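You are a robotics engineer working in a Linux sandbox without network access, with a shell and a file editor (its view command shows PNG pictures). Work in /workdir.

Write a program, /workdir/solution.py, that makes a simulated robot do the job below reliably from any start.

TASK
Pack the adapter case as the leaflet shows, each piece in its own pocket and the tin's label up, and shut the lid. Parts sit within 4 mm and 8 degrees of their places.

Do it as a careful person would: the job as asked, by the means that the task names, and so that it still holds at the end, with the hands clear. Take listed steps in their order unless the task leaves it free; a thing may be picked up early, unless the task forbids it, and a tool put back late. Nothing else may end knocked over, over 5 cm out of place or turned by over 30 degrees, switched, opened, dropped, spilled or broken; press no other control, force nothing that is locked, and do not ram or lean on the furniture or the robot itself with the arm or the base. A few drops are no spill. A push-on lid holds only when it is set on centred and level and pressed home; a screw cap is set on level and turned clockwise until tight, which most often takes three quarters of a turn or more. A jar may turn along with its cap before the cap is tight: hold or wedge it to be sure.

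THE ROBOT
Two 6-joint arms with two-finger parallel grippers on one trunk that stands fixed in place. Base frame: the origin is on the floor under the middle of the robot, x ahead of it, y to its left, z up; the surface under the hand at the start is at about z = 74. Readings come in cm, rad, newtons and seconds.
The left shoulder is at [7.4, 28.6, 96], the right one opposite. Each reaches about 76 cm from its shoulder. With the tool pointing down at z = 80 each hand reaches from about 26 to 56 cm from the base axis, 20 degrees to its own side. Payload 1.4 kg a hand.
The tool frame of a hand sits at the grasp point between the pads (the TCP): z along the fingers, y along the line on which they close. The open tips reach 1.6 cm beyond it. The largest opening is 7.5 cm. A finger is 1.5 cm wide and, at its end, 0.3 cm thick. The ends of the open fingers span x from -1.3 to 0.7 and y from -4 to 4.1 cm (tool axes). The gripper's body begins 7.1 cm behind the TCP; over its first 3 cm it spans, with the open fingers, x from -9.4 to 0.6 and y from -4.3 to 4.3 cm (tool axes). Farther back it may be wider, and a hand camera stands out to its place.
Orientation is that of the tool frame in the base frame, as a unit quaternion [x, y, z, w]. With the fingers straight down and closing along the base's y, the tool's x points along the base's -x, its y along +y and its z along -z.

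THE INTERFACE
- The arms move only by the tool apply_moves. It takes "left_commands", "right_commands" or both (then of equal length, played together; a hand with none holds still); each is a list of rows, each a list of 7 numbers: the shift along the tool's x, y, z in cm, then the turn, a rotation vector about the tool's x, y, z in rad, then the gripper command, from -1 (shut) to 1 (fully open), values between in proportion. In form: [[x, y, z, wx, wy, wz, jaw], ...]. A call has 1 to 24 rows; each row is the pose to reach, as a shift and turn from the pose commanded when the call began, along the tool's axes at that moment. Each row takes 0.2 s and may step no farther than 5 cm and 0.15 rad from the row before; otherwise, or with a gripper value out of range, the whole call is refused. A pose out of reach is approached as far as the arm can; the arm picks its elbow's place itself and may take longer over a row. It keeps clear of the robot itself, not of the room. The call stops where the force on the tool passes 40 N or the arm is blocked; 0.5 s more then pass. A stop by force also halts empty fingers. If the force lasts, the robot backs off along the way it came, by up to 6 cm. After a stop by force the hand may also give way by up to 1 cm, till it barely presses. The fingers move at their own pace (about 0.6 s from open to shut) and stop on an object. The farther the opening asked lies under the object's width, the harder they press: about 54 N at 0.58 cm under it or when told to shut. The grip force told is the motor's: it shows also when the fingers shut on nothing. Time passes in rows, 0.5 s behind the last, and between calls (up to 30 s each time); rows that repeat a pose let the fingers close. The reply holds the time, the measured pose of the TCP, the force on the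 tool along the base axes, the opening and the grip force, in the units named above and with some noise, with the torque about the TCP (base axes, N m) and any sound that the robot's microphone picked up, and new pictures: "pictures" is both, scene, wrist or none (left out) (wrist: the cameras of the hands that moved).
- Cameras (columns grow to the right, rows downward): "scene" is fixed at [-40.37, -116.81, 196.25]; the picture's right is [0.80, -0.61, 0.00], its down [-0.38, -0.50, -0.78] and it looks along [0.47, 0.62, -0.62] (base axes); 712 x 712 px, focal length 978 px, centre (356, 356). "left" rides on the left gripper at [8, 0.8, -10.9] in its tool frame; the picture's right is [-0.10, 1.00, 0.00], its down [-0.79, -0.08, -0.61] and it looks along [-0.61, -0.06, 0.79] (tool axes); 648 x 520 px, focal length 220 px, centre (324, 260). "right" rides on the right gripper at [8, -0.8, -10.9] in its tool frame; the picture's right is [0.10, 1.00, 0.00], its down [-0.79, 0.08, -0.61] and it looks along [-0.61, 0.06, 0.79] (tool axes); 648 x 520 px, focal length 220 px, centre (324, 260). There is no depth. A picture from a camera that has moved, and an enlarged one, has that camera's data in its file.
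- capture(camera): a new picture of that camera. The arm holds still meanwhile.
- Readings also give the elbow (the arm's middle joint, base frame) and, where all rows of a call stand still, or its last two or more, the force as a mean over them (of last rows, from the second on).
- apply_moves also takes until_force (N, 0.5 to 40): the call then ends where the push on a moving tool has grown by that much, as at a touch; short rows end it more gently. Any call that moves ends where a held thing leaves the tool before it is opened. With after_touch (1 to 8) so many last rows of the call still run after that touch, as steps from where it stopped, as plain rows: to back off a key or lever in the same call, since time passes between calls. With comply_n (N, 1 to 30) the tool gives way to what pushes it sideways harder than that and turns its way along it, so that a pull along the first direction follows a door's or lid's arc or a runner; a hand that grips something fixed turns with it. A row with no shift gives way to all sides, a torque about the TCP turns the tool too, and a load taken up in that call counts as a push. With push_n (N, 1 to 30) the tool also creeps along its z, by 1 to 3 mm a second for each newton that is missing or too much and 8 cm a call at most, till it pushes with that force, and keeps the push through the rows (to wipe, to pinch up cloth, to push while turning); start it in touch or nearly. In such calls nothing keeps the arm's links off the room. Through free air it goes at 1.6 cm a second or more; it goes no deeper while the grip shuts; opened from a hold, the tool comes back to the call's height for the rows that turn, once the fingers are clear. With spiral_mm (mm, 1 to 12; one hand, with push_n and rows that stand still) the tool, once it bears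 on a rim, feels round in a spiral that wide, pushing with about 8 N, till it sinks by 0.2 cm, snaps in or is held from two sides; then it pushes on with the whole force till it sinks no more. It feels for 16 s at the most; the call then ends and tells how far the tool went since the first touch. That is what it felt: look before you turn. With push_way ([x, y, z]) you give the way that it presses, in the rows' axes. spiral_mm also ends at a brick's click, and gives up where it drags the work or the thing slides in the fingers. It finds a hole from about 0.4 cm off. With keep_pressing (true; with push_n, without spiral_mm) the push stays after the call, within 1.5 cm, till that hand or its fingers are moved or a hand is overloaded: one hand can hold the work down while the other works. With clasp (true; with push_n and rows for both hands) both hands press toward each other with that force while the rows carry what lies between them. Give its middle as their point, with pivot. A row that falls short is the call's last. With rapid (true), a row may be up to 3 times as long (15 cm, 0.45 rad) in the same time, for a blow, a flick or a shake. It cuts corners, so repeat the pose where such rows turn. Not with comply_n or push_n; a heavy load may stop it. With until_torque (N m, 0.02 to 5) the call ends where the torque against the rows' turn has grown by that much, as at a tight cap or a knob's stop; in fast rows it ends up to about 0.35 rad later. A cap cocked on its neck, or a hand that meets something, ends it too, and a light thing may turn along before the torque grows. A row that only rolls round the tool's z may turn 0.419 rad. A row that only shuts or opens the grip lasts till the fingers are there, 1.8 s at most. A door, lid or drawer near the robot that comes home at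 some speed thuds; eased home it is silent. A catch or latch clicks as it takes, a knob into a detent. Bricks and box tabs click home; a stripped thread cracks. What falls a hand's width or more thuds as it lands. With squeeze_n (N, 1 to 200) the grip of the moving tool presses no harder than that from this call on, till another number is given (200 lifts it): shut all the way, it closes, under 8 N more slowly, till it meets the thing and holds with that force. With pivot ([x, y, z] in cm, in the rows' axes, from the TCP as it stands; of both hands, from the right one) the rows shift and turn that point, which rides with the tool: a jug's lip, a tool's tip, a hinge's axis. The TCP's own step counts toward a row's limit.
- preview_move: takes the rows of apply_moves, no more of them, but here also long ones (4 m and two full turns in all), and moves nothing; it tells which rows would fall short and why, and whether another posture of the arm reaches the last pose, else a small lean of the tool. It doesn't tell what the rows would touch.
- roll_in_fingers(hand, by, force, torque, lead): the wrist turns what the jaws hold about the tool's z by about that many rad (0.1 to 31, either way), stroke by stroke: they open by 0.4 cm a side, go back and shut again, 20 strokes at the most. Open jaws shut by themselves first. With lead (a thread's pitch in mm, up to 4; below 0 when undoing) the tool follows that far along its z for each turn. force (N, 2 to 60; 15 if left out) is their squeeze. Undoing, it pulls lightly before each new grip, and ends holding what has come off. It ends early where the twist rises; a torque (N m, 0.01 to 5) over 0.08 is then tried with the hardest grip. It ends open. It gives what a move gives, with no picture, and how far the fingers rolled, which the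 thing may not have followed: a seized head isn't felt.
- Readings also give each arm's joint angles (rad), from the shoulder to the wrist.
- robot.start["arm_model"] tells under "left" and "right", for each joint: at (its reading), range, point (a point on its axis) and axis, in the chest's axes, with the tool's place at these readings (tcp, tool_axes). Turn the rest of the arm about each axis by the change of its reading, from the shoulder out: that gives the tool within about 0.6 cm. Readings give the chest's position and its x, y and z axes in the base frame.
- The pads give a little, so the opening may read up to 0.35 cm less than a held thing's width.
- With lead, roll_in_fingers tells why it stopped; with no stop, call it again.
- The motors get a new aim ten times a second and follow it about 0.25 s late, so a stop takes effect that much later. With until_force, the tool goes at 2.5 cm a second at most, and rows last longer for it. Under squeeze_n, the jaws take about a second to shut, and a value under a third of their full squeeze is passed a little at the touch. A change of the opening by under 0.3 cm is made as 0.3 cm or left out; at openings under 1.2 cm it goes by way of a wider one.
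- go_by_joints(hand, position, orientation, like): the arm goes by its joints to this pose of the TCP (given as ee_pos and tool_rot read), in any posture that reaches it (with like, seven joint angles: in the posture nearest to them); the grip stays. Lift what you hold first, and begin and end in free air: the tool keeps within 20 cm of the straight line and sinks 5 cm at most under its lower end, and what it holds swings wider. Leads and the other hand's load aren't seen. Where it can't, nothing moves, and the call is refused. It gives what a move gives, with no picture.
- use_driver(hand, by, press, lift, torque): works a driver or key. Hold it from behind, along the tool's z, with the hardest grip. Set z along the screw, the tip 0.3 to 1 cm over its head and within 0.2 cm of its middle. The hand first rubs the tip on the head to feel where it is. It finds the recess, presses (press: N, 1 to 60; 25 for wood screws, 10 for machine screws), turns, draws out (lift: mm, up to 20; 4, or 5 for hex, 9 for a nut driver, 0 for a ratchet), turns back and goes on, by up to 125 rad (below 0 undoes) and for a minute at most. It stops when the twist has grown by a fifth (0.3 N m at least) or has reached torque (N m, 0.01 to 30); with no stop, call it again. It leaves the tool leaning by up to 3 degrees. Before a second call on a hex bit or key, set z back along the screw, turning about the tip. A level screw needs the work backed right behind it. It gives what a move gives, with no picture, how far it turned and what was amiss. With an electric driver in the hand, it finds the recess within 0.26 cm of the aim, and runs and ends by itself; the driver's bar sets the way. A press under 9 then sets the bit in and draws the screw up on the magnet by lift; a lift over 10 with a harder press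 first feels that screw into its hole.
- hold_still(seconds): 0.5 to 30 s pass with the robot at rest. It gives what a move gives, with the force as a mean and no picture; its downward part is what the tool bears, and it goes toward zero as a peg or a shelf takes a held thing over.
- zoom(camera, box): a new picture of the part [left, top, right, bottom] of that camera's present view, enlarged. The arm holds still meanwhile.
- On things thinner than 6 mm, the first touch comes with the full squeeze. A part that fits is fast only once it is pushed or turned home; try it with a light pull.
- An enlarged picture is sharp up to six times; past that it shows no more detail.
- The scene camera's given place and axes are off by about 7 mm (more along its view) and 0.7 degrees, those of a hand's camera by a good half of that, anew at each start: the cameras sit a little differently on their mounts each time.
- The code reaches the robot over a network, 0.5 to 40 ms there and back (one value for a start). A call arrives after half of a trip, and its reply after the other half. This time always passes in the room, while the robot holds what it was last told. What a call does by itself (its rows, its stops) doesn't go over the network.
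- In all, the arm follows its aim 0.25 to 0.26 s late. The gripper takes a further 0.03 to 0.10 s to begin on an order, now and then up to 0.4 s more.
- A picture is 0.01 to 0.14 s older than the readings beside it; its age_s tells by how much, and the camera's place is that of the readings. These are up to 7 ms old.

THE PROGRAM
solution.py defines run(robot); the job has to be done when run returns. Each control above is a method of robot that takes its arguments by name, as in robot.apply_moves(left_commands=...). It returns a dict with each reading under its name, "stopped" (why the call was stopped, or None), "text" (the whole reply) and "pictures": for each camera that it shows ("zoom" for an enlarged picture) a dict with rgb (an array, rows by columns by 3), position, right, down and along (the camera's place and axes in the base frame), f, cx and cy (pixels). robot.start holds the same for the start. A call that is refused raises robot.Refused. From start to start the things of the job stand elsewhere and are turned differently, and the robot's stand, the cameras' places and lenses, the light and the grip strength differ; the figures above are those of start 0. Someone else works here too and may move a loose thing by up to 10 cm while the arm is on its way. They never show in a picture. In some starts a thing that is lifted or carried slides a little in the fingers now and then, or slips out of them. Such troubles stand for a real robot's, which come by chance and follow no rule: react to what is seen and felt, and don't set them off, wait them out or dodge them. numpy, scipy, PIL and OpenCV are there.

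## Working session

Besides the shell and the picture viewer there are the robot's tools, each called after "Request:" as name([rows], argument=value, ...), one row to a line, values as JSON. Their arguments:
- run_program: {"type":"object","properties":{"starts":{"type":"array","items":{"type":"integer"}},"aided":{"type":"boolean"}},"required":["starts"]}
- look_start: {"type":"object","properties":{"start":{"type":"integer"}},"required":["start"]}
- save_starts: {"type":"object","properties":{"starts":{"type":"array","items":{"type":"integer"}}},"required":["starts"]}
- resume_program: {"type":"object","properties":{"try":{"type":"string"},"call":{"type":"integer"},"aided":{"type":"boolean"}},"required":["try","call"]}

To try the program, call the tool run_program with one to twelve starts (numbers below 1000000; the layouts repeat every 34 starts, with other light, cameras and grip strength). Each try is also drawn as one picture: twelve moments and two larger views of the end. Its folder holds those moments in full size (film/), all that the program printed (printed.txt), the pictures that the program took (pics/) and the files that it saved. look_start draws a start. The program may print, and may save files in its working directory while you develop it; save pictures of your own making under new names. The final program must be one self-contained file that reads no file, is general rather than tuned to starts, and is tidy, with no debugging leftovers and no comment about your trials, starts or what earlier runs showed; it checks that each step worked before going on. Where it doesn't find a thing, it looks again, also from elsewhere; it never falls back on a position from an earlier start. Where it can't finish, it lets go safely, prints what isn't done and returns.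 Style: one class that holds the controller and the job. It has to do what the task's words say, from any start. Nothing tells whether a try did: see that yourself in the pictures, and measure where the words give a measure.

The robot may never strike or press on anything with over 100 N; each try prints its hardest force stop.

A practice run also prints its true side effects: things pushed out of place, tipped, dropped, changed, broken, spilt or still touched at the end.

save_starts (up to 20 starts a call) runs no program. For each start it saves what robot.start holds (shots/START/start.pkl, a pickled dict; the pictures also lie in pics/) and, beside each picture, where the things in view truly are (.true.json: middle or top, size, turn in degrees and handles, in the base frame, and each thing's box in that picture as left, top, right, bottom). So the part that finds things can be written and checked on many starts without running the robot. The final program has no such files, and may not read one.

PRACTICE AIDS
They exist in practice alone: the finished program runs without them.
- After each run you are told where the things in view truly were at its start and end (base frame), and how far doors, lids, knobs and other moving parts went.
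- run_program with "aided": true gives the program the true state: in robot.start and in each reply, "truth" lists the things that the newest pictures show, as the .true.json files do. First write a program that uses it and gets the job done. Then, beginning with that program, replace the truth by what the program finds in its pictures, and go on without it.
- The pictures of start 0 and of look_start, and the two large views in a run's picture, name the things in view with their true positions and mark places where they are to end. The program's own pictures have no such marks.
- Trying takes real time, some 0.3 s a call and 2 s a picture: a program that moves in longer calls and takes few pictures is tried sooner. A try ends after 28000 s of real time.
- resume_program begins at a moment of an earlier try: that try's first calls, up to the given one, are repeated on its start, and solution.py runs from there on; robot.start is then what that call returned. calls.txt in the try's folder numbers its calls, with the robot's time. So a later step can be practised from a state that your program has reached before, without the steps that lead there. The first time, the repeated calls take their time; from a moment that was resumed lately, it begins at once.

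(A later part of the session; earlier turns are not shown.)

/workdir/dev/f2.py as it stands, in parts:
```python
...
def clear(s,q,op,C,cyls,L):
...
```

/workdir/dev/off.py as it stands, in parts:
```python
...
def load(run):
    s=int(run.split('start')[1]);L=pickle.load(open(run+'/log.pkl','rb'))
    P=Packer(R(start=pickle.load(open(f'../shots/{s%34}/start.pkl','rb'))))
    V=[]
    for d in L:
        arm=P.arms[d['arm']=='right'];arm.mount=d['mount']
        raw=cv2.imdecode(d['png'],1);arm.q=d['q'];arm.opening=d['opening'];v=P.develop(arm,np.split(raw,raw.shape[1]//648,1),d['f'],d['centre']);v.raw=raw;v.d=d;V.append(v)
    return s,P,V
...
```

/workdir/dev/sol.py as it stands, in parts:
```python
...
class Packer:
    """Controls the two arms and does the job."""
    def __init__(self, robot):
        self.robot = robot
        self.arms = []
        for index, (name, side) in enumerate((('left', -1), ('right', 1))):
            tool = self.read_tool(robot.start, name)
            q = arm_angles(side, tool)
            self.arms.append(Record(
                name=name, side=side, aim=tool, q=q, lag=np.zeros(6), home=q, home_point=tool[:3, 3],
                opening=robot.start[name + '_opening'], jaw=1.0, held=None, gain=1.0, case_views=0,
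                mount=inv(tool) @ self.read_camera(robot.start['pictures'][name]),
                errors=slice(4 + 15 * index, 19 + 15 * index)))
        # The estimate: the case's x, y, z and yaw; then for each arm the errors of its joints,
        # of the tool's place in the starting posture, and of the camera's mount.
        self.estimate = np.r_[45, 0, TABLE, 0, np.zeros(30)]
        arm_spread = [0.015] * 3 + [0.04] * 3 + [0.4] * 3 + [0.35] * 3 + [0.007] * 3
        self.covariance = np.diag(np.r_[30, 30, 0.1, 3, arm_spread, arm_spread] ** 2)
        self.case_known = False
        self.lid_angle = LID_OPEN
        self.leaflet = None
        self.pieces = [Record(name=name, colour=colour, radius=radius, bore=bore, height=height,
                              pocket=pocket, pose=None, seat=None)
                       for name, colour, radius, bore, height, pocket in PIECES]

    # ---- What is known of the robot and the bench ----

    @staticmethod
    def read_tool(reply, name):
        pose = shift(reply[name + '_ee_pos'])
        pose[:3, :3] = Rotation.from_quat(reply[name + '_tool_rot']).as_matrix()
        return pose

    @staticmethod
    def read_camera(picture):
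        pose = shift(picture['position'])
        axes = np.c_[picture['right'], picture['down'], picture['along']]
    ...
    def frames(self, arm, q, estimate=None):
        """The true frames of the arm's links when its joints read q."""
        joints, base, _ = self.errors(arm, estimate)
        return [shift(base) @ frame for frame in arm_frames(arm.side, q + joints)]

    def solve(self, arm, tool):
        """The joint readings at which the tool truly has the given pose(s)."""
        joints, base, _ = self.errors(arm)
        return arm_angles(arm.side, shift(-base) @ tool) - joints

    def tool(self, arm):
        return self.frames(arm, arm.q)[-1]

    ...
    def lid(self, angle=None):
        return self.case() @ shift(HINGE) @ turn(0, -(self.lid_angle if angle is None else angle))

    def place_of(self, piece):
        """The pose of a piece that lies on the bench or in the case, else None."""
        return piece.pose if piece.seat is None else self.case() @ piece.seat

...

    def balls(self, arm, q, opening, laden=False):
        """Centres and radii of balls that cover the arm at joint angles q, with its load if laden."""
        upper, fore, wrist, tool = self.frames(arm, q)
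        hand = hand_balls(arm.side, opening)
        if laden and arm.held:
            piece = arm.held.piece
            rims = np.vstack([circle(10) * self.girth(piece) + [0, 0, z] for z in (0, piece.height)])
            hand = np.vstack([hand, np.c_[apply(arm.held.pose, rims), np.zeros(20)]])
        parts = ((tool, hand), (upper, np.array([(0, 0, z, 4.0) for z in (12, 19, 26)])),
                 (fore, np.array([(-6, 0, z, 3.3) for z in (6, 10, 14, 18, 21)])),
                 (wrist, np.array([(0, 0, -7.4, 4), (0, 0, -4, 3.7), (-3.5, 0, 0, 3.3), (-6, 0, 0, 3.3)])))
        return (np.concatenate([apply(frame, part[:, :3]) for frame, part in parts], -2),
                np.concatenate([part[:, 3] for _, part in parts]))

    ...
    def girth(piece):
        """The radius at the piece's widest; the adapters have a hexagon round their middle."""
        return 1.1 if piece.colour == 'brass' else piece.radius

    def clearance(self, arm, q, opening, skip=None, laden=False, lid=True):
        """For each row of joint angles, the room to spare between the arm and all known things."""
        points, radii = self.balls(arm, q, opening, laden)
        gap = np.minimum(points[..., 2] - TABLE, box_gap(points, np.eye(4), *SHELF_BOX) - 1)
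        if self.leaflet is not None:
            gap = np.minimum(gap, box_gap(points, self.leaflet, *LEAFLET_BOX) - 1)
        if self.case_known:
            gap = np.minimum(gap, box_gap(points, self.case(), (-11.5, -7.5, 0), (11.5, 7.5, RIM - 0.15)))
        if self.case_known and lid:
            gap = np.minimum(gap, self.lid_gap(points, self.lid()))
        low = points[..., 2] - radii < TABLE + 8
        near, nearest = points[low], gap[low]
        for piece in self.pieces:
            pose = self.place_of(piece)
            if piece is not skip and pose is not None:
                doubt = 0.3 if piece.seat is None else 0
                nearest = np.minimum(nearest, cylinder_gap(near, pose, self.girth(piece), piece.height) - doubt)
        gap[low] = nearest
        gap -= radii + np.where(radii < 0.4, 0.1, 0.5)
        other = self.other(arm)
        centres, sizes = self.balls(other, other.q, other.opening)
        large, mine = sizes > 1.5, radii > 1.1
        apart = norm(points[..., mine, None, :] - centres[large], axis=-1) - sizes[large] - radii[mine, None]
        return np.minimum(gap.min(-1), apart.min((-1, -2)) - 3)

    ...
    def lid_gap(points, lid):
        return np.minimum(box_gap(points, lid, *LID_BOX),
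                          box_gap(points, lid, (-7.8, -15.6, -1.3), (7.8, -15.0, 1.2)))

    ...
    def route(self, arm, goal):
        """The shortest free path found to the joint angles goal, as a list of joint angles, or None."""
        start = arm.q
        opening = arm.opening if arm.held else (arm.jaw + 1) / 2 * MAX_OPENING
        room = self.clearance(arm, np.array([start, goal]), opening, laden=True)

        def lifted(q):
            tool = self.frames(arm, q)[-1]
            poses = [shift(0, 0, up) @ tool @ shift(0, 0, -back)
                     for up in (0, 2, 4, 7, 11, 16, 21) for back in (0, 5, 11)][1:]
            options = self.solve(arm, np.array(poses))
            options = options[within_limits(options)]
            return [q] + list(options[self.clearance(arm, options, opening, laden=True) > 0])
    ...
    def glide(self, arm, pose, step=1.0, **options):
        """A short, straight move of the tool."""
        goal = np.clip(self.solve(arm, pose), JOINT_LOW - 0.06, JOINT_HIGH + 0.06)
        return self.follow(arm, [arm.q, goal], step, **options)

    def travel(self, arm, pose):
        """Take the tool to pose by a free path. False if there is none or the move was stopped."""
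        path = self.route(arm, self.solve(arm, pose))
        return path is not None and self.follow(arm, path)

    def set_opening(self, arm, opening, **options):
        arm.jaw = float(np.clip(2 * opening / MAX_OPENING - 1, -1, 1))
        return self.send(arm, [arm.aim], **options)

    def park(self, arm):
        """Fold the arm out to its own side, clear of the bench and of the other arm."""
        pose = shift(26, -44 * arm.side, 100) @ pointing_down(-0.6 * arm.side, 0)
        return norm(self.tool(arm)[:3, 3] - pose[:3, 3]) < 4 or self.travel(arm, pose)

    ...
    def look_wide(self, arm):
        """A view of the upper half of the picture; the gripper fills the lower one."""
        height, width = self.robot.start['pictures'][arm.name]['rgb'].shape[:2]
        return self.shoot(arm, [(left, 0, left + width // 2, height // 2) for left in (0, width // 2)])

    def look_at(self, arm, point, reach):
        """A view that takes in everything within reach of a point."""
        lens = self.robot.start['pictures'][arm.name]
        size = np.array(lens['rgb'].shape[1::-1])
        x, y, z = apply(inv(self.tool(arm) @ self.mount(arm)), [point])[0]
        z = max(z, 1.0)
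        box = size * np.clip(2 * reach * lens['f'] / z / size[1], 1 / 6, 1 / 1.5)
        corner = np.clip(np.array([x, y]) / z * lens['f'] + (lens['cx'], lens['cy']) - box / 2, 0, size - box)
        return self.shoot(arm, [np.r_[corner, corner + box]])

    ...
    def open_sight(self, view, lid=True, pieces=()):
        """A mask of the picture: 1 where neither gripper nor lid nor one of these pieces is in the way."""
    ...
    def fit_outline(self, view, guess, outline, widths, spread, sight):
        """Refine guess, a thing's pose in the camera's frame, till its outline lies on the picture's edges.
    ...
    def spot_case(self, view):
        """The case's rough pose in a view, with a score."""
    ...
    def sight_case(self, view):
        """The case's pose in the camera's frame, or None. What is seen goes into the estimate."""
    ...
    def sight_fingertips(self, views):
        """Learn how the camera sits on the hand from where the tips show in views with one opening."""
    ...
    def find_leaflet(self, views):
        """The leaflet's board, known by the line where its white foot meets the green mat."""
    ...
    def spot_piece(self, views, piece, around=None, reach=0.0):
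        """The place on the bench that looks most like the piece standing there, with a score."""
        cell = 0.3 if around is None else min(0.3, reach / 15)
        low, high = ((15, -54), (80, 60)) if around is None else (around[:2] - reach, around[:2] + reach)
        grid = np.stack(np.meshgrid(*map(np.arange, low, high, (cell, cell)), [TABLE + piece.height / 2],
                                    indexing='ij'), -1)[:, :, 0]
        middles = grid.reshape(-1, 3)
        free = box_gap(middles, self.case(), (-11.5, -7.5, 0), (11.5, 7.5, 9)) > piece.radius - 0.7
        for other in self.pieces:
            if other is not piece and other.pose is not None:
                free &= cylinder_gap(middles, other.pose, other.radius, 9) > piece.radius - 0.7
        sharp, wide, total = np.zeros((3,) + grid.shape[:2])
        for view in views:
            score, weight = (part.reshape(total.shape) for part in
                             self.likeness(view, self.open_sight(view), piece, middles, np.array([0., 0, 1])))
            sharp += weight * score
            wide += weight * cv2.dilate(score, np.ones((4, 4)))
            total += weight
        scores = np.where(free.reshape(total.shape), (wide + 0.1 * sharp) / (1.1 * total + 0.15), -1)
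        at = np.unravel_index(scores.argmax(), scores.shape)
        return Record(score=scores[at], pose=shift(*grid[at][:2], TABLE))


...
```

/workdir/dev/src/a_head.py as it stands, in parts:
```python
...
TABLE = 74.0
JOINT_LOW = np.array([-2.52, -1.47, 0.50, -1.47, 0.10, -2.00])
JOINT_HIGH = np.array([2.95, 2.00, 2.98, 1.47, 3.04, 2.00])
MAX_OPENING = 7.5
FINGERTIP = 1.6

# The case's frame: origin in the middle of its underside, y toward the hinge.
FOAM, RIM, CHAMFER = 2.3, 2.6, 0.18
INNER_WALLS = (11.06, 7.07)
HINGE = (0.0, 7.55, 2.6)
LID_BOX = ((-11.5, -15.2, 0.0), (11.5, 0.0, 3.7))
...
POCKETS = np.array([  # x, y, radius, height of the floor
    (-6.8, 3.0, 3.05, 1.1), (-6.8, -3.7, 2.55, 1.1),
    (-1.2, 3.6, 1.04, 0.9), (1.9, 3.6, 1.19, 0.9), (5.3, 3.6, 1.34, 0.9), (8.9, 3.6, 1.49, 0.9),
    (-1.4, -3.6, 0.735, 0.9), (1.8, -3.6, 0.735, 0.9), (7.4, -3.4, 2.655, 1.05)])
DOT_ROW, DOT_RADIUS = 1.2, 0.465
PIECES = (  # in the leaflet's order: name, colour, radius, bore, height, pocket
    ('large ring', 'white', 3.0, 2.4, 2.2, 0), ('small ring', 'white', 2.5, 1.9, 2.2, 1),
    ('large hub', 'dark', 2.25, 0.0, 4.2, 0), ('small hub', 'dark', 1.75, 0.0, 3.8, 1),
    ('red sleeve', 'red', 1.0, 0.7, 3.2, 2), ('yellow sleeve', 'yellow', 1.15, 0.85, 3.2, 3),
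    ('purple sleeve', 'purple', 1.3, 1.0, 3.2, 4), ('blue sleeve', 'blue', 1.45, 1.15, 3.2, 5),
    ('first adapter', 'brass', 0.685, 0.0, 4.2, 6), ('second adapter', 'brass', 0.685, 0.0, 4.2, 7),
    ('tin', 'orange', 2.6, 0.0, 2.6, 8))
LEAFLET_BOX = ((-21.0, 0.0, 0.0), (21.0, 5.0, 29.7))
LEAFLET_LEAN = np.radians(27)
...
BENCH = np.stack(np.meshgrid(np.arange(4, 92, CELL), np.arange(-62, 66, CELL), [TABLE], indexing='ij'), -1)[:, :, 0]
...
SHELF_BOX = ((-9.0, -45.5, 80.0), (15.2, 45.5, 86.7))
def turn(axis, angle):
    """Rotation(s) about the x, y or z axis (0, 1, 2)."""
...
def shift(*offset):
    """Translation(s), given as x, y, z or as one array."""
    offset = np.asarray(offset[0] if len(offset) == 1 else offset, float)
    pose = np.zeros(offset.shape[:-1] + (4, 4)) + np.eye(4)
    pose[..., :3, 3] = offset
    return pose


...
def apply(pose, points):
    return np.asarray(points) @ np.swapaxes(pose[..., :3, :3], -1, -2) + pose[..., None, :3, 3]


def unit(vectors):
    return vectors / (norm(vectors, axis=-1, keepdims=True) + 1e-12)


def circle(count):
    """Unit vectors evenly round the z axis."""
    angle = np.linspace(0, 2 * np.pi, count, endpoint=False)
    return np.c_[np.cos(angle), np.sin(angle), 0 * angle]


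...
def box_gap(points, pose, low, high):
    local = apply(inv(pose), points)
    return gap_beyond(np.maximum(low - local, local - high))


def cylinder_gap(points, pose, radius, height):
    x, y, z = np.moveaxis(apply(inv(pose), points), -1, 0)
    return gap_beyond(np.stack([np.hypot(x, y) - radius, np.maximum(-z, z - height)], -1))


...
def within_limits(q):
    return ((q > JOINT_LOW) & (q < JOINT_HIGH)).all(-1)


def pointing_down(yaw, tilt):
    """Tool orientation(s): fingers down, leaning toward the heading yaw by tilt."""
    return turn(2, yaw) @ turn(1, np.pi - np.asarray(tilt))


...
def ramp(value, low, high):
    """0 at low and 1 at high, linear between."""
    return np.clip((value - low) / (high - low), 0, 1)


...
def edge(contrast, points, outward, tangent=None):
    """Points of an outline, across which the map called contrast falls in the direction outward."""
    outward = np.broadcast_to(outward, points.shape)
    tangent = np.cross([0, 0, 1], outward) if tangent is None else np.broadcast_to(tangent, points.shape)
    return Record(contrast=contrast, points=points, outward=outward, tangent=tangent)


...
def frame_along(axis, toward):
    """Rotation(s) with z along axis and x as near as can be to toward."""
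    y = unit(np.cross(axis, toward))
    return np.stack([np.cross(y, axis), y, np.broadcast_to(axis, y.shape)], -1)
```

```bash
cd /workdir/dev/src; python - <<'E'
s=open('a_head.py').read()
a=s.index("PIECES = (");b=s.index("LEAFLET_BOX")
s=s[:a]+'''PIECES = (  # in the leaflet's order: name, colour, radius, bore, height, height to grip it at, pocket
    ('large ring', 'white', 3.0, 2.4, 2.2, 1.75, 0), ('small ring', 'white', 2.5, 1.9, 2.2, 1.75, 1),
    ('large hub', 'dark', 2.25, 0.0, 4.2, 3.2, 0), ('small hub', 'dark', 1.75, 0.0, 3.8, 2.9, 1),
    ('red sleeve', 'red', 1.0, 0.7, 3.2, 2.2, 2), ('yellow sleeve', 'yellow', 1.15, 0.85, 3.2, 2.2, 3),
    ('purple sleeve', 'purple', 1.3, 1.0, 3.2, 2.2, 4), ('blue sleeve', 'blue', 1.45, 1.15, 3.2, 2.2, 5),
    ('first adapter', 'brass', 0.685, 0.0, 4.2, 3.6, 6), ('second adapter', 'brass', 0.685, 0.0, 4.2, 3.6, 7),
    ('tin', 'orange', 2.6, 0.0, 2.6, 1.9, 8))
'''+s[b:]
s=s.replace("FINGERTIP = 1.6\n","""FINGERTIP = 1.6
SQUEEZE = 30.0
TILTS = np.radians([0, 8, -8, 15, -15, 22, -22, 29, -29, 35, 40, 44, 48])
SPINS = np.radians(np.arange(0, 360, 7.5))
STAND_OFF = 3.2
""")
open('a_head.py','w').write(s)
s=open('b_init.py').read()
s=s.replace("""height=height,
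                              pocket=pocket, pose=None, seat=None)
                       for name, colour, radius, bore, height, pocket in PIECES]""","""height=height,
                              waist=waist, pocket=pocket, pose=None, seat=None)
                       for name, colour, radius, bore, height, waist, pocket in PIECES]""")
open('b_init.py','w').write(s)
s=open('c_move.py').read()
s=s.replace("def balls(self, arm, q, opening, laden=False):","def balls(self, arm, q, opening, load=None):").replace("with its load if laden.","and a load in its hand.")
s=s.replace("""        if laden and arm.held:
            piece = arm.held.piece
            rims = np.vstack([circle(10) * self.girth(piece) + [0, 0, z] for z in (0, piece.height)])
            hand = np.vstack([hand, np.c_[apply(arm.held.pose, rims), np.zeros(20)]])""","""        if load:
            rims = np.vstack([circle(10) * self.girth(load.piece) + [0, 0, z] for z in (0, load.piece.height)])
            hand = np.vstack([hand, np.c_[apply(load.pose, rims), np.zeros(20)]])""")
s=s.replace("skip=None, laden=False, lid=True","skip=None, load=None, lid=True").replace("self.balls(arm, q, opening, laden)","self.balls(arm, q, opening, load)").replace("laden=True","load=arm.held")
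s=s.replace('''        """Take the tool to pose by a free path. False if there is none or the move was stopped."""
''','''        """Take the tool to pose by a free path. False if there is none or the move was stopped."""
''')
open('c_move.py','w').write(s)
s=open('f_pieces.py').read()
s=s.replace("free &= cylinder_gap(middles, other.pose, other.radius, 9) > piece.radius - 0.7","free &= cylinder_gap(middles, other.pose, other.radius, other.height + 1) > max(piece.radius - 0.7, 1.2)")
s+='''    def piece_outline(self, piece, eye):
        """The edges of a piece's own colour, seen from eye."""
        out, top = circle(48), [0, 0, piece.height]
        if piece.colour == 'white':
            return [edge('white', out * piece.radius + top, out), edge('white', out * piece.bore + top, -out)]
        if piece.colour == 'orange':
            return [edge('orange', out * 2.3 + top, out)]
        near = out[:, :2] @ eye[:2] > piece.radius
        edges = [edge(piece.colour, out[~near] * piece.radius + top, out[~near]),
                 edge(piece.colour, out[near] * piece.radius, out[near])]
        if near.any():
            heights = np.linspace(0.2, piece.height - 0.2, 20)
            heights = heights[abs(heights - piece.height / 2) > 0.9] if piece.colour == 'brass' else heights
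            for side in (-1, 1):
                angle = np.arctan2(eye[1], eye[0]) + side * np.arccos(piece.radius / norm(eye[:2]))
                normal = np.array([np.cos(angle), np.sin(angle), 0])
                edges.append(edge(piece.colour, normal * piece.radius + np.outer(heights, [0, 0, 1]), normal, [0, 0, 1]))
        return edges

    def fit_piece(self, view, piece, guess, widths, spread):
        """Fit a piece's pose in the camera's frame."""
        sight = self.open_sight(view, lid=False)
        return self.fit_outline(view, guess, lambda eye: self.piece_outline(piece, eye), widths, np.array(spread), sight)

    def sight_piece(self, view, piece, reach):
        """Look for a standing piece within reach of where it was, and note its exact place."""
        spot = self.spot_piece([view], piece, piece.pose[:3, 3], reach)
        if spot.score < 0.3:
            return False
        camera = self.camera(view)
        fit = self.fit_piece(view, piece, inv(camera) @ spot.pose, (0.6, 0.4, 0.2, 0.1), (1, 1, 0.3, 0.005, 0.005, 1e-4))
        if fit.share < 0.4:
            return False
        piece.pose = camera @ fit.pose
        return True

'''
open('f_pieces.py','w').write(s)
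E
cat > g_survey.py <<'E'
    # ---- Looking round ----

    def bench_points(self, around=None, reach=0.0):
        """Points on the bench beside the case where a piece might stand."""
        points = BENCH[::5, ::5].reshape(-1, 3) + [0, 0, 2]
        wanted = (abs(points[:, 0] - 47) < 30) & (abs(points[:, 1] - 3) < 54)
        if around is not None:
            wanted &= norm(points[:, :2] - around[:2], axis=1) < reach
        return points[wanted & (box_gap(points, self.case(), (-11.5, -7.5, 0), (11.5, 7.5, 9)) > 0.5)]

    def in_sight(self, cameras, points):
        """How well each camera pose shows each point: 0 outside a wide view or behind the lid."""
        x, y, z = np.moveaxis(apply(inv(cameras), points), -1, 0)
        shown = (abs(x) < 1.3 * z) & (y > -1.08 * z) & (y < -0.12 * z)
        lid, (low, high) = inv(self.lid()), np.array(LID_BOX) + [[-1], [1]]
        start, end = apply(lid, cameras[..., None, :3, 3]), apply(lid, points)
        bounds = np.sort([(bound - start) / (end - start + 1e-9) for bound in (low, high)], 0)
        behind = np.maximum(bounds[0].max(-1), 0) < np.minimum(bounds[1].min(-1), 0.95)
        return (shown & ~behind) * ramp(np.sqrt(x * x + y * y + z * z), 70, 30)

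    def look_toward(self, arms, points, earlier=()):
        """Take a wide view from the high pose that shows the points best, unlike the earlier views."""
        grid = np.meshgrid(np.arange(24, 72, 5), np.arange(-48, 54, 6), np.radians(np.arange(-150, 151, 30)),
                           np.radians([-15, 0, 15, 30]))
        x, y, yaw, tilt = (axis.ravel() for axis in grid)
        poses = shift(np.c_[x, y, 0 * x + 96]) @ pointing_down(yaw, tilt)
        points = points[::len(points) // 150 + 1]
        options = []
        for arm in arms:
            q = self.solve(arm, poses)
            ok = within_limits(q) & ((x < 52) | (self.leaflet is not None))
            merit = self.in_sight(poses[ok] @ self.mount(arm), points).mean(-1)
            for view in earlier:
                if view.arm is arm:
                    merit *= 0.3 + 0.7 * ramp(norm(q[ok] - view.q, axis=1), 0, 1.3)
            options += [(merit[i], arm, q[ok][i]) for i in np.argsort(-merit)[:40] if merit[i] > 0.01]
        for _, arm, q in sorted(options, key=lambda option: -option[0]):
            if self.clearance(arm, q, arm.opening, alone=True) > 2 and self.engage(arm, self.frames(arm, q)[-1]):
                return self.look_wide(arm)
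        return None

    def survey(self):
        """Look over the bench with both hands, calibrate them on the case and find everything."""
        views = []
        for arm in self.arms:
            self.park(arm)
        for arm in self.arms:
            for x, y, yaw, tilt in ((34, 36, 10, 0), (46, 26, -10, 30), (47, 7, -30, 22), (33, 6, -10, 0)):
                pose = shift(x, -y * arm.side, 99) @ pointing_down(np.radians(-yaw * arm.side), np.radians(tilt))
                if self.engage(arm, pose):
                    views.append(self.look_wide(arm))
            self.sight_fingertips([view for view in views if view.arm is arm])
        useful = [view for view in sorted(views, key=lambda view: -self.spot_case(view).score)
                  if self.sight_case(view) is not None]
        if not self.case_known:
            raise RuntimeError('the case was not found')
        self.find_leaflet(views)
        for arm in self.arms[::-1]:
            for _ in range(4):
                view = arm.case_views < 3 and self.look_toward([arm], apply(self.case(), np.c_[POCKETS[:, :2], [FOAM] * 9]), useful)
                if view:
                    self.sight_case(view)
                    useful.append(view)
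                    views.append(view)
        self.find_leaflet(views)
        self.find_pieces(self.pieces, views)

    def find_pieces(self, pieces, views, around=None, reach=0.0):
        """Place the pieces from these views, adding views of what is still hidden while some are missing."""
        hidden = self.bench_points(around, reach)
        for _ in range(8):
            for piece in pieces:
                piece.pose = None
            for piece in pieces:
                spot = self.spot_piece(views, piece, around, reach)
                piece.pose = spot.pose if spot.score > 0.45 else None
            if all(piece.pose is not None for piece in pieces):
                return True
            for view in views:
                hidden = hidden[self.in_sight(self.camera(view), hidden) < 0.5]
            near = hidden[norm(hidden - self.lid()[:3, 3], axis=1) < 20]
            view = len(hidden) and self.look_toward(self.arms, near if len(near) > 6 else hidden, views)
            if not view:
                break
            views.append(view)
        return False

E
cat > h_plan.py <<'E'
    # ---- Planning ----

    def pocket_pose(self, piece, height=None):
        """The pose, in the case's frame, of a piece in its pocket or at some height above the case's foot."""
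        x, y, _, floor = POCKETS[piece.pocket]
        return shift(x, y, floor if height is None else height)

    def mouth(self, piece):
        """The height of the rim that a piece has to pass: the foam's, or for a hub its ring's."""
        rings = [other for other in self.pieces if other.pocket == piece.pocket and other.radius > piece.radius]
        return POCKETS[piece.pocket, 3] + rings[0].height if rings else FOAM

    @staticmethod
    def grips(piece):
        """Poses of the tool in a piece's frame, one for each tilt."""
        return shift(0, 0, piece.waist) @ pointing_down(0 * TILTS, TILTS) @ shift(0, 0, -0.8)

    def stances(self, arm, piece, pose, grips, opening, lifts):
        """For each grip the best tool pose round the axis of the piece at pose, and its merit (-inf: none).

        The hand has to be clear and within reach there and when raised by each of the lifts.
        """
        tools = pose @ turn(2, SPINS) @ grips[:, None]
        room, spare = np.full(tools.shape[:2], 1.0), np.full(tools.shape[:2], 0.25)
        for lift in lifts:
            q = self.solve(arm, shift(0, 0, lift) @ tools)
            spare = np.minimum(spare, np.minimum(q - JOINT_LOW, JOINT_HIGH - q).min(-1))
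        for lift in lifts:
            ok = (spare > 0) & (room > 0)
            q = self.solve(arm, shift(0, 0, lift) @ tools[ok])
            room[ok] = np.minimum(room[ok], self.clearance(arm, q, opening, skip=piece, alone=True, surfaces=False))
        eyes, target = (tools @ self.mount(arm))[..., None, :3, 3], apply(pose, [0, 0, piece.height / 2])
        sight = self.lid_gap(eyes + (target - eyes) * np.linspace(0, 0.8, 8)[:, None], self.lid()).min(-1)
        twist = abs(self.solve(arm, tools)[..., 4:] - [np.pi / 2, 0]).sum(-1)
        merit = np.where((spare > 0) & (room > 0) & (sight > 0.5),
                         2 * np.sqrt(abs(room)) + 4 * spare + 0.2 * sight.clip(0, 3) - 0.2 * twist, -np.inf)
        best = merit.argmax(1)
        return merit.max(1), tools[np.arange(len(grips)), best]

    def at_bench(self, arm, piece, pose, grips):
        return self.stances(arm, piece, pose, grips, min(2 * piece.radius + 1.5, MAX_OPENING), (0, STAND_OFF / 2, STAND_OFF))

    def at_pocket(self, arm, piece, grips):
        pose = self.case() @ self.pocket_pose(piece, self.release_height(piece))
        return self.stances(arm, piece, pose, grips, 2 * piece.radius + 0.5, (0, 1.5, STAND_OFF))

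    def release_height(self, piece):
        """How low a piece can be held in its pocket with the fingertips still clear."""
        return max(POCKETS[piece.pocket, 3] + 0.15, max(self.mouth(piece), RIM - 0.15) + 1.1 - piece.waist)

    def resting_places(self, piece, near):
        """Poses on free parts of the bench in front of the robot, the nearest first."""
        points = np.array([(x, y, TABLE) for x in range(26, 56, 5) for y in range(-30, 31, 5)], float)
        room = np.minimum(box_gap(points, self.case(), (-11.5, -7.5, -1), (11.5, 15, 9)), 6)
        for other in self.pieces:
            if other is not piece and other.pose is not None:
                room = np.minimum(room, norm(points - other.pose[:3, 3], axis=1) - other.radius)
        points = points[room > piece.radius + 2.5]
        return shift(points[np.argsort(norm(points - near, axis=1))])

    def plan_pick(self, piece):
        """The arm and tool pose to take a piece with, bound for its pocket or else for a better place."""
        grips = self.grips(piece)
        picks = [self.at_bench(arm, piece, piece.pose, grips) for arm in self.arms]
        merit = np.array([pick[0] for pick in picks]) - 1.2 * abs(TILTS)
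        if np.isinf(merit).all():
            return None
        places = np.array([self.at_pocket(arm, piece, grips)[0] for arm in self.arms])
        total = merit + places
        for spot in self.resting_places(piece, piece.pose[:3, 3])[:25]:
            if np.isfinite(total).any():
                break
            there = np.array([self.at_bench(arm, piece, spot, grips)[0] for arm in self.arms])
            total = merit + there + (there + places).max()
        if np.isinf(total).all():
            return None
        index, grip = np.unravel_index(total.argmax(), total.shape)
        return Record(arm=self.arms[index], tool=picks[index][1][grip])

E
cat > i_act.py <<'E'
    # ---- Picking and placing ----

    def pick(self, piece, plan):
        """Take a piece up. False if it is not in the hand afterwards."""
        arm, planned = plan.arm, piece.pose[:3, 3]
        self.set_opening(arm, min(2 * piece.radius + 1.5, MAX_OPENING))
        if not self.engage(arm, shift(0, 0, STAND_OFF) @ plan.tool):
            return False
        raised = STAND_OFF
        for _ in range(6):
            view = self.look_at(arm, apply(piece.pose, [[0, 0, piece.height / 2]])[0], piece.radius + 3, 'pick', piece)
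            if not self.sight_piece(view, piece, 2.5):
                piece.lost = True
                break
            goal = shift(piece.pose[:3, 3] - planned) @ plan.tool
            off = goal[:3, 3] - self.tool(arm)[:3, 3]
            if raised == 0 and norm(off) < 0.22:
                return self.grasp(arm, piece)
            raised = 0 if norm(off[:2]) < 0.5 else STAND_OFF
            if not self.glide(arm, shift(0, 0, raised) @ goal):
                break
        self.glide(arm, shift(0, 0, STAND_OFF - raised) @ self.tool(arm))
        return False

    def grasp(self, arm, piece):
        """Shut the fingers on the piece between them and lift it."""
        self.set_opening(arm, 0, squeeze_n=SQUEEZE)
        if abs(arm.opening - 2 * piece.radius + 0.1) > 0.45:
            self.set_opening(arm, min(2 * piece.radius + 1.5, MAX_OPENING))
            self.glide(arm, shift(0, 0, STAND_OFF) @ self.tool(arm))
            return False
        pose = inv(self.tool(arm)) @ piece.pose
        pose[:3, :3] = frame_along(unit(pose[:3, 2] * [1, 0, 1]), [0, 1, 0]) @ turn(2, np.pi / 2)[:3, :3]
        pose[1, 3] = 0
        arm.held, piece.pose = Record(piece=piece, pose=pose), None
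        self.sight_held(self.look_at(arm, apply(self.tool(arm) @ pose, [[0, 0, piece.height / 2]])[0], piece.radius + 3, 'shut', piece))
        return self.glide(arm, shift(0, 0, STAND_OFF) @ self.tool(arm))

    def sight_held(self, view):
        """Note how the piece sits in the hand."""
        held, mount = view.arm.held, self.mount(view.arm)
        fit = self.fit_piece(view, held.piece, inv(mount) @ held.pose, (0.4, 0.2, 0.1), (0.2, 0.1, 0.2, 0.005, 0.02, 1e-4))
        if fit.share < 0.4:
            return False
        held.pose = mount @ fit.pose
        return True

    def place(self, arm):
        """Put the piece in the hand into its pocket."""
        piece = arm.held.piece
        merit, tools = self.at_pocket(arm, piece, inv(arm.held.pose)[None])
        if np.isinf(merit[0]):
            return self.set_down(arm)
        if not self.engage(arm, shift(0, 0, STAND_OFF) @ tools[0]):
            return False
        low, mouth = self.release_height(piece), self.mouth(piece)
        for _ in range(10):
            view = self.look_at(arm, (self.case() @ self.pocket_pose(piece, FOAM + 1))[:3, 3], 7.5, 'place', piece)
            case = self.sight_case(view)
            if case is None or not self.sight_held(view):
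                return False
            now = inv(case) @ inv(self.mount(arm)) @ arm.held.pose
            off, height = norm(now[:2, 3] - POCKETS[piece.pocket, :2]), now[2, 3]
            self.log('servo', piece.name, (now[:2, 3] - POCKETS[piece.pocket, :2]).round(2), height.round(2), np.degrees(np.arccos(now[2, 2])).round(1))
            if height < min(low + 0.25, mouth - 0.35):
                return self.release(arm, piece)
            goal = self.pocket_pose(piece, low if off < 0.1 and height < mouth + 0.9 else mouth + 0.45)
            goal[:3, :3] = frame_along(np.array([0, 0, 1.0]), now[:3, 0])
            if not self.glide(arm, self.tool(arm) @ arm.held.pose @ inv(now) @ goal @ inv(arm.held.pose), 0.6):
                return False
        return False

    def release(self, arm, piece):
        """Let the piece go in its pocket and rise."""
        piece.seat, arm.held = self.pocket_pose(piece), None
        widths = np.minimum(2 * piece.radius + np.array([1.2, 0.8, 0.5]), MAX_OPENING)
        self.set_opening(arm, next((width for width in widths if self.clearance(arm, arm.q, width, skip=piece, surfaces=False) > 0.1), widths[-1]))
        self.glide(arm, shift(0, 0, STAND_OFF) @ self.tool(arm))
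        view = self.look_at(arm, (self.case() @ self.pocket_pose(piece, FOAM + 1))[:3, 3], 7.5, 'after', piece)
        return True

    def set_down(self, arm):
        """Stand the piece in the hand on a free spot from which it can be taken to its pocket."""
        piece, grips = arm.held.piece, self.grips(arm.held.piece)
        places = np.array([self.at_pocket(either, piece, grips)[0] for either in self.arms])
        for spot in self.resting_places(piece, self.tool(arm)[:3, 3]):
            merit, tools = self.at_bench(arm, piece, spot, inv(arm.held.pose)[None])
            if np.isinf(merit[0]):
                continue
            again = np.array([self.at_bench(either, piece, spot, grips)[0] for either in self.arms])
            if np.isfinite(again + places).any() and self.engage(arm, shift(0, 0, STAND_OFF) @ tools[0]):
                self.glide(arm, shift(0, 0, -0.1) @ tools[0], 0.6)
                piece.pose, arm.held = spot, None
                self.set_opening(arm, min(2 * piece.radius + 1.5, MAX_OPENING))
                return self.glide(arm, shift(0, 0, STAND_OFF) @ self.tool(arm))
        return False

E
python - <<'E'
s=open('c_move.py').read()
a=s.index("    def clearance");b=s.index("    @staticmethod\n    def lid_gap")
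s=s[:a]+'''    def clearance(self, arm, q, opening, skip=None, load=None, lid=True, alone=False, surfaces=True):
        """For each row of joint angles, the room to spare between the arm and all known things.

        Left out on request: the piece skip, the lid, the other arm (alone), and how close the very
        tips of the fingers come to bench and case, short of touching them (surfaces).
        """
        points, radii = self.balls(arm, q, opening, load)
        gap = points[..., 2] - TABLE
        if self.case_known:
            gap = np.minimum(gap, box_gap(points, self.case(), (-11.5, -7.5, 0), (11.5, 7.5, RIM - 0.2)))
        if not surfaces:
            gap += 2 * (gap > radii + 0.05) * (radii < 0.3)
        gap = np.minimum(gap, box_gap(points, np.eye(4), *SHELF_BOX) - 1)
        if self.leaflet is not None:
            gap = np.minimum(gap, box_gap(points, self.leaflet, *LEAFLET_BOX) - 1)
        if self.case_known and lid:
            gap = np.minimum(gap, self.lid_gap(points, self.lid()))
        low = points[..., 2] - radii < TABLE + 8
        near, nearest = points[low], gap[low]
        for piece in self.pieces:
            pose = self.place_of(piece)
            if piece is not skip and pose is not None:
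                doubt = 0.3 if piece.seat is None else 0
                nearest = np.minimum(nearest, cylinder_gap(near, pose, self.girth(piece), piece.height) - doubt)
        gap[low] = nearest
        room = (gap - radii - np.where(radii < 0.4, 0.1, 0.5)).min(-1)
        if alone:
            return room
        other = self.other(arm)
        centres, sizes = self.balls(other, other.q, other.opening)
        large, mine = sizes > 1.5, radii > 1.1
        apart = norm(points[..., mine, None, :] - centres[large], axis=-1) - sizes[large] - radii[mine, None]
        return np.minimum(room, apart.min((-1, -2)) - 3)

'''+s[b:]
s+='''    def engage(self, arm, pose):
        """Take the tool to pose, with the other arm out of the way."""
        return self.park(self.other(arm)) and self.travel(arm, pose)

'''
open('c_move.py','w').write(s)
s=open('d_see.py').read()
s=s.replace("def look_at(self, arm, point, reach):","def look_at(self, arm, point, reach, tag='', piece=None):")
s=s.replace("        return self.shoot(arm, [np.r_[corner, corner + box]])","        self.tag = tag, piece and piece.name\n        return self.shoot(arm, [np.r_[corner, corner + box]])")
open('d_see.py','w').write(s)
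E
cat > ../hook_log.py <<'E'

    # dev logging
    tag=('wide',None)
    def log(self,*a):
        with open('trace.txt','a') as f: print(*a,file=f)
    def dev_wrap(self):
        import pickle,copy,time
        self.devlog=[];rb=self.robot;me=self
        class Spy:
            start=rb.start;Refused=rb.Refused
            def __getattr__(s,n):
                def call(**k):
                    r=getattr(rb,n)(**k)
                    if 'truth' in r: me.truth=r['truth']
                    if n=='zoom': me.raws.append(r['pictures']['zoom']['rgb'])
                    if n!='zoom' and 'time_s' in r:
                        me.now=r['time_s']
                        x=[l for l in r['text'].split('\n') if l and not l.startswith(('left_','right_','chest','time','truth'))]
                        if x or r['stopped']: me.log('   !!',r['time_s'],n,r['stopped'],x)
                    return r
                return call
        self.robot=Spy();self.truth=None;self.now=0
        shoot=self.shoot
        def sh(arm,boxes):
            self.raws=[];v=shoot(arm,boxes)
            if len(boxes)==2: self.tag=('wide',None)
            self.devlog.append(dict(tag=self.tag[0],piece=self.tag[1],arm=arm.name,mount=arm.mount,home=(arm.home,arm.home_point),q=v.q,opening=v.opening,png=cv2.imencode('.jpg',np.hstack(self.raws),[1,98,cv2.IMWRITE_JPEG_SAMPLING_FACTOR,cv2.IMWRITE_JPEG_SAMPLING_FACTOR_444])[1],f=v.f,centre=v.centre,gain=arm.gain,
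               est=self.estimate.copy(),cov=self.covariance.copy(),pieces=copy.deepcopy(self.pieces),held=arm.held and (arm.held.piece.name,arm.held.pose.copy()),truth=self.truth,leaflet=self.leaflet,lid=self.lid_angle,time=self.now,known=self.case_known))
            self.log('  view',len(self.devlog)-1,self.tag,arm.name,self.now);return v
        self.shoot=sh
        for n in ('pick','place','set_down','plan_pick','grasp','release','engage','sight_piece','sight_held','sight_case','find_pieces','find_leaflet','sight_fingertips','route','shut_lid','swing_lid','make_room','drag_case','search','sight_lid','check_seat','fit_piece','spot_piece'):
            if hasattr(self,n):
                def w(n=n,f=getattr(self,n)):
                    def g(*a,**k):
                        t=time.time();r=f(*a,**k)
                        nm=[x.name for x in a if hasattr(x,'name')]
                        if n=='plan_pick' and r: s=(r.arm.name,'tilt %.0f'%np.degrees(np.arccos(-r.tool[2,2])),r.tool[:3,3].round(1))
                        elif n=='fit_piece': s='%d %.2f'%(r.matched,r.share)
                        elif n=='spot_piece': s='%.2f %s'%(r.score,r.pose[:3,3].round(1))
                        elif n in('sight_case','route'): s=r is not None
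                        else: s=r
                        if not(n in('engage','route','sight_case','sight_held','sight_piece') and s is True): self.log('  ',n,nm,s,'%.1fs'%(time.time()-t))
                        return r
                    return g
                setattr(self,n,w())
    def dev_run(self):
        import pickle,traceback
        self.dev_wrap()
        try: self.run()
        except Exception: print(traceback.format_exc())
        pickle.dump(self.devlog,open('log.pkl','wb'))
E
cat > j_job.py <<'E'
    def run(self):
        self.survey()
        for piece in self.pieces:
            for _ in range(3):
                plan = piece.pose is not None and self.plan_pick(piece)
                if plan and self.pick(piece, plan):
                    self.place(plan.arm)
                    if plan.arm.held:
                        print('stuck with', piece.name)
                        return
                if piece.seat is not None or not plan:
                    break
        print([piece.name for piece in self.pieces if piece.seat is None])
E
cat > ../build.sh <<'E'
#!/bin/bash
# build.sh [hook ...]: with hooks the dev logger runs
cd /workdir/dev
if [ -n "$1" ]; then cat src/[a-y]_*.py "$@" src/z_tail.py | sed 's/Packer(robot).run()/Packer(robot).dev_run()/' > ../solution.py
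else cat src/[a-y]_*.py src/z_tail.py > ../solution.py; fi
cp ../solution.py sol.py
python -c "import sol" && wc -l ../solution.py
E
../build.sh hook_log.py
```

```text
1119 ../solution.py
```

Request:
run_program(starts=[2,13], aided=true)

```text
start 2: the program ran to its end; ended at 117 s after 103 calls; force stops 0; side effects: ac hub large is still touched; picture: runs/013_start2/film.png
truly, at the start (base frame, cm): adapter case middle [34.0, 3.5, 75.3], turned -175.0 degrees; large pilot ring middle [46.0, 19.4, 75.1], turned 94.0 degrees; large drive hub middle [31.6, 35.9, 76.1], turned -14.0 degrees; small pilot ring middle [56.3, 6.9, 75.1], turned -45.0 degrees; small drive hub middle [27.0, 21.0, 75.9], turned -81.0 degrees; red injector sleeve middle [30.3, -26.5, 75.6], turned -51.0 degrees; yellow injector sleeve middle [57.9, -8.1, 75.6], turned 111.0 degrees; purple injector sleeve middle [51.5, -27.9, 75.6], turned 68.0 degrees; blue injector sleeve middle [32.9, -34.2, 75.6], turned -81.0 degrees; brass adapter middle [43.7, -24.3, 76.1], turned 174.0 degrees; brass adapter middle [40.6, -18.1, 76.1], turned -128.0 degrees; seal tin middle [37.8, 17.3, 75.3], turned -105.0 degrees; blue square plug middle [29.0, 62.3, 74.8], turned 180.0 degrees; yellow square plug middle [24.0, 62.3, 74.8], turned 180.0 degrees; red square plug middle [34.0, 62.3, 74.8], turned 180.0 degrees; green square plug middle [39.0, 62.3, 74.8], turned 180.0 degrees
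truly, at the end (base frame, cm): adapter case middle [34.0, 3.5, 75.3], turned -175.0 degrees; large pilot ring middle [41.1, 1.2, 76.1], turned 144.0 degrees; large drive hub middle [41.0, 1.1, 77.5], turned -24.0 degrees; small pilot ring middle [40.4, 7.9, 76.1], turned -62.0 degrees; small drive hub middle [27.0, 21.0, 75.9], turned -81.0 degrees; red injector sleeve middle [30.3, -26.5, 75.6], turned -51.0 degrees; yellow injector sleeve middle [57.9, -8.1, 75.6], turned 111.0 degrees; purple injector sleeve middle [51.5, -27.9, 75.6], turned 68.0 degrees; blue injector sleeve middle [32.9, -34.2, 75.6], turned -81.0 degrees; brass adapter middle [43.7, -24.3, 76.1], turned 174.0 degrees; brass adapter middle [40.6, -18.1, 76.1], turned -128.0 degrees; seal tin middle [37.8, 17.3, 75.3], turned -105.0 degrees; adapter case lid middle [35.2, -8.6, 83.3], turned to 105.0 degrees (shut 0.0, open 105.0); o-ring carton middle [36.5, -64.5, 74.8], turned -96.0 degrees; nozzle carton middle [45.5, -64.5, 74.9], turned -82.0 degrees; brown mailer left inner wall middle [33.0, -76.9, 74.1], turned to -0.0 degrees (shut 90.0, open 0.0)
truly, parts that move: adapter case lid turns from 0 (shut) to 105 (open) degrees: 105 at the start, 105 to 105 on the way, 105 at the end; brown mailer left inner wall turns from 90 (shut) to 0 (open) degrees: -0 at the start, -0 to -0 on the way, -0 at the end
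stuck with large hub

start 13: the program ran to its end; ended at 88 s after 64 calls; force stops 0; side effects: ac ring large is still touched; ac ring large does not stay where it was left; picture: runs/013_start13/film.png
truly, at the start (base frame, cm): adapter case middle [42.6, 6.2, 75.3], turned -178.0 degrees; large pilot ring middle [47.6, 38.7, 75.1], turned 83.0 degrees; large drive hub middle [39.3, 35.2, 76.1], turned -115.0 degrees; small pilot ring middle [26.3, 24.4, 75.1], turned 111.0 degrees; small drive hub middle [59.1, 26.1, 75.9], turned -62.0 degrees; red injector sleeve middle [37.2, 21.6, 75.6], turned -52.0 degrees; yellow injector sleeve middle [43.5, -13.2, 75.6], turned -110.0 degrees; purple injector sleeve middle [54.4, -20.5, 75.6], turned 48.0 degrees; blue injector sleeve middle [23.9, -6.8, 75.6], turned 162.0 degrees; brass adapter middle [31.7, -28.7, 76.1], turned 170.0 degrees; brass adapter middle [42.4, -25.3, 76.1], turned 96.0 degrees; seal tin middle [27.6, 35.0, 75.3], turned 71.0 degrees; adapter case lid middle [43.0, -6.0, 83.3], turned to 105.0 degrees (shut 0.0, open 105.0)
truly, at the end (base frame, cm): adapter case middle [42.6, 6.2, 75.3], turned -178.0 degrees; large pilot ring middle [49.6, 3.7, 77.2], turned -13.0 degrees; large drive hub middle [39.3, 35.2, 76.1], turned -115.0 degrees; small pilot ring middle [26.3, 24.4, 75.1], turned 111.0 degrees; red injector sleeve middle [37.2, 21.6, 75.6], turned -52.0 degrees; yellow injector sleeve middle [43.5, -13.2, 75.6], turned -110.0 degrees; purple injector sleeve middle [54.4, -20.5, 75.6], turned 48.0 degrees; blue injector sleeve middle [23.9, -6.8, 75.6], turned 162.0 degrees; brass adapter middle [31.7, -28.7, 76.1], turned 170.0 degrees; brass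 adapter middle [42.4, -25.3, 76.1], turned 96.0 degrees; seal tin middle [27.6, 35.0, 75.3], turned 71.0 degrees; adapter case lid middle [43.0, -6.0, 83.3], turned to 105.0 degrees (shut 0.0, open 105.0); o-ring carton middle [36.5, -54.5, 74.8], turned -96.0 degrees; leaflet middle [73.0, -19.0, 87.3], turned -81.0 degrees; nozzle carton middle [45.5, -54.5, 74.9], turned -82.0 degrees; brown mailer left inner wall middle [33.0, -66.9, 74.1], turned to -0.0 degrees (shut 90.0, open 0.0)
truly, parts that move: adapter case lid turns from 0 (shut) to 105 (open) degrees: 105 at the start, 105 to 105 on the way, 105 at the end; brown mailer left inner wall turns from 90 (shut) to 0 (open) degrees: -0 at the start, -0 to -0 on the way, -0 at the end; brown mailer left wall top turns from 90 (shut) to 0 (open) degrees: -0 at the start, -0 to -0 on the way, -0 at the end
stuck with large ring
```

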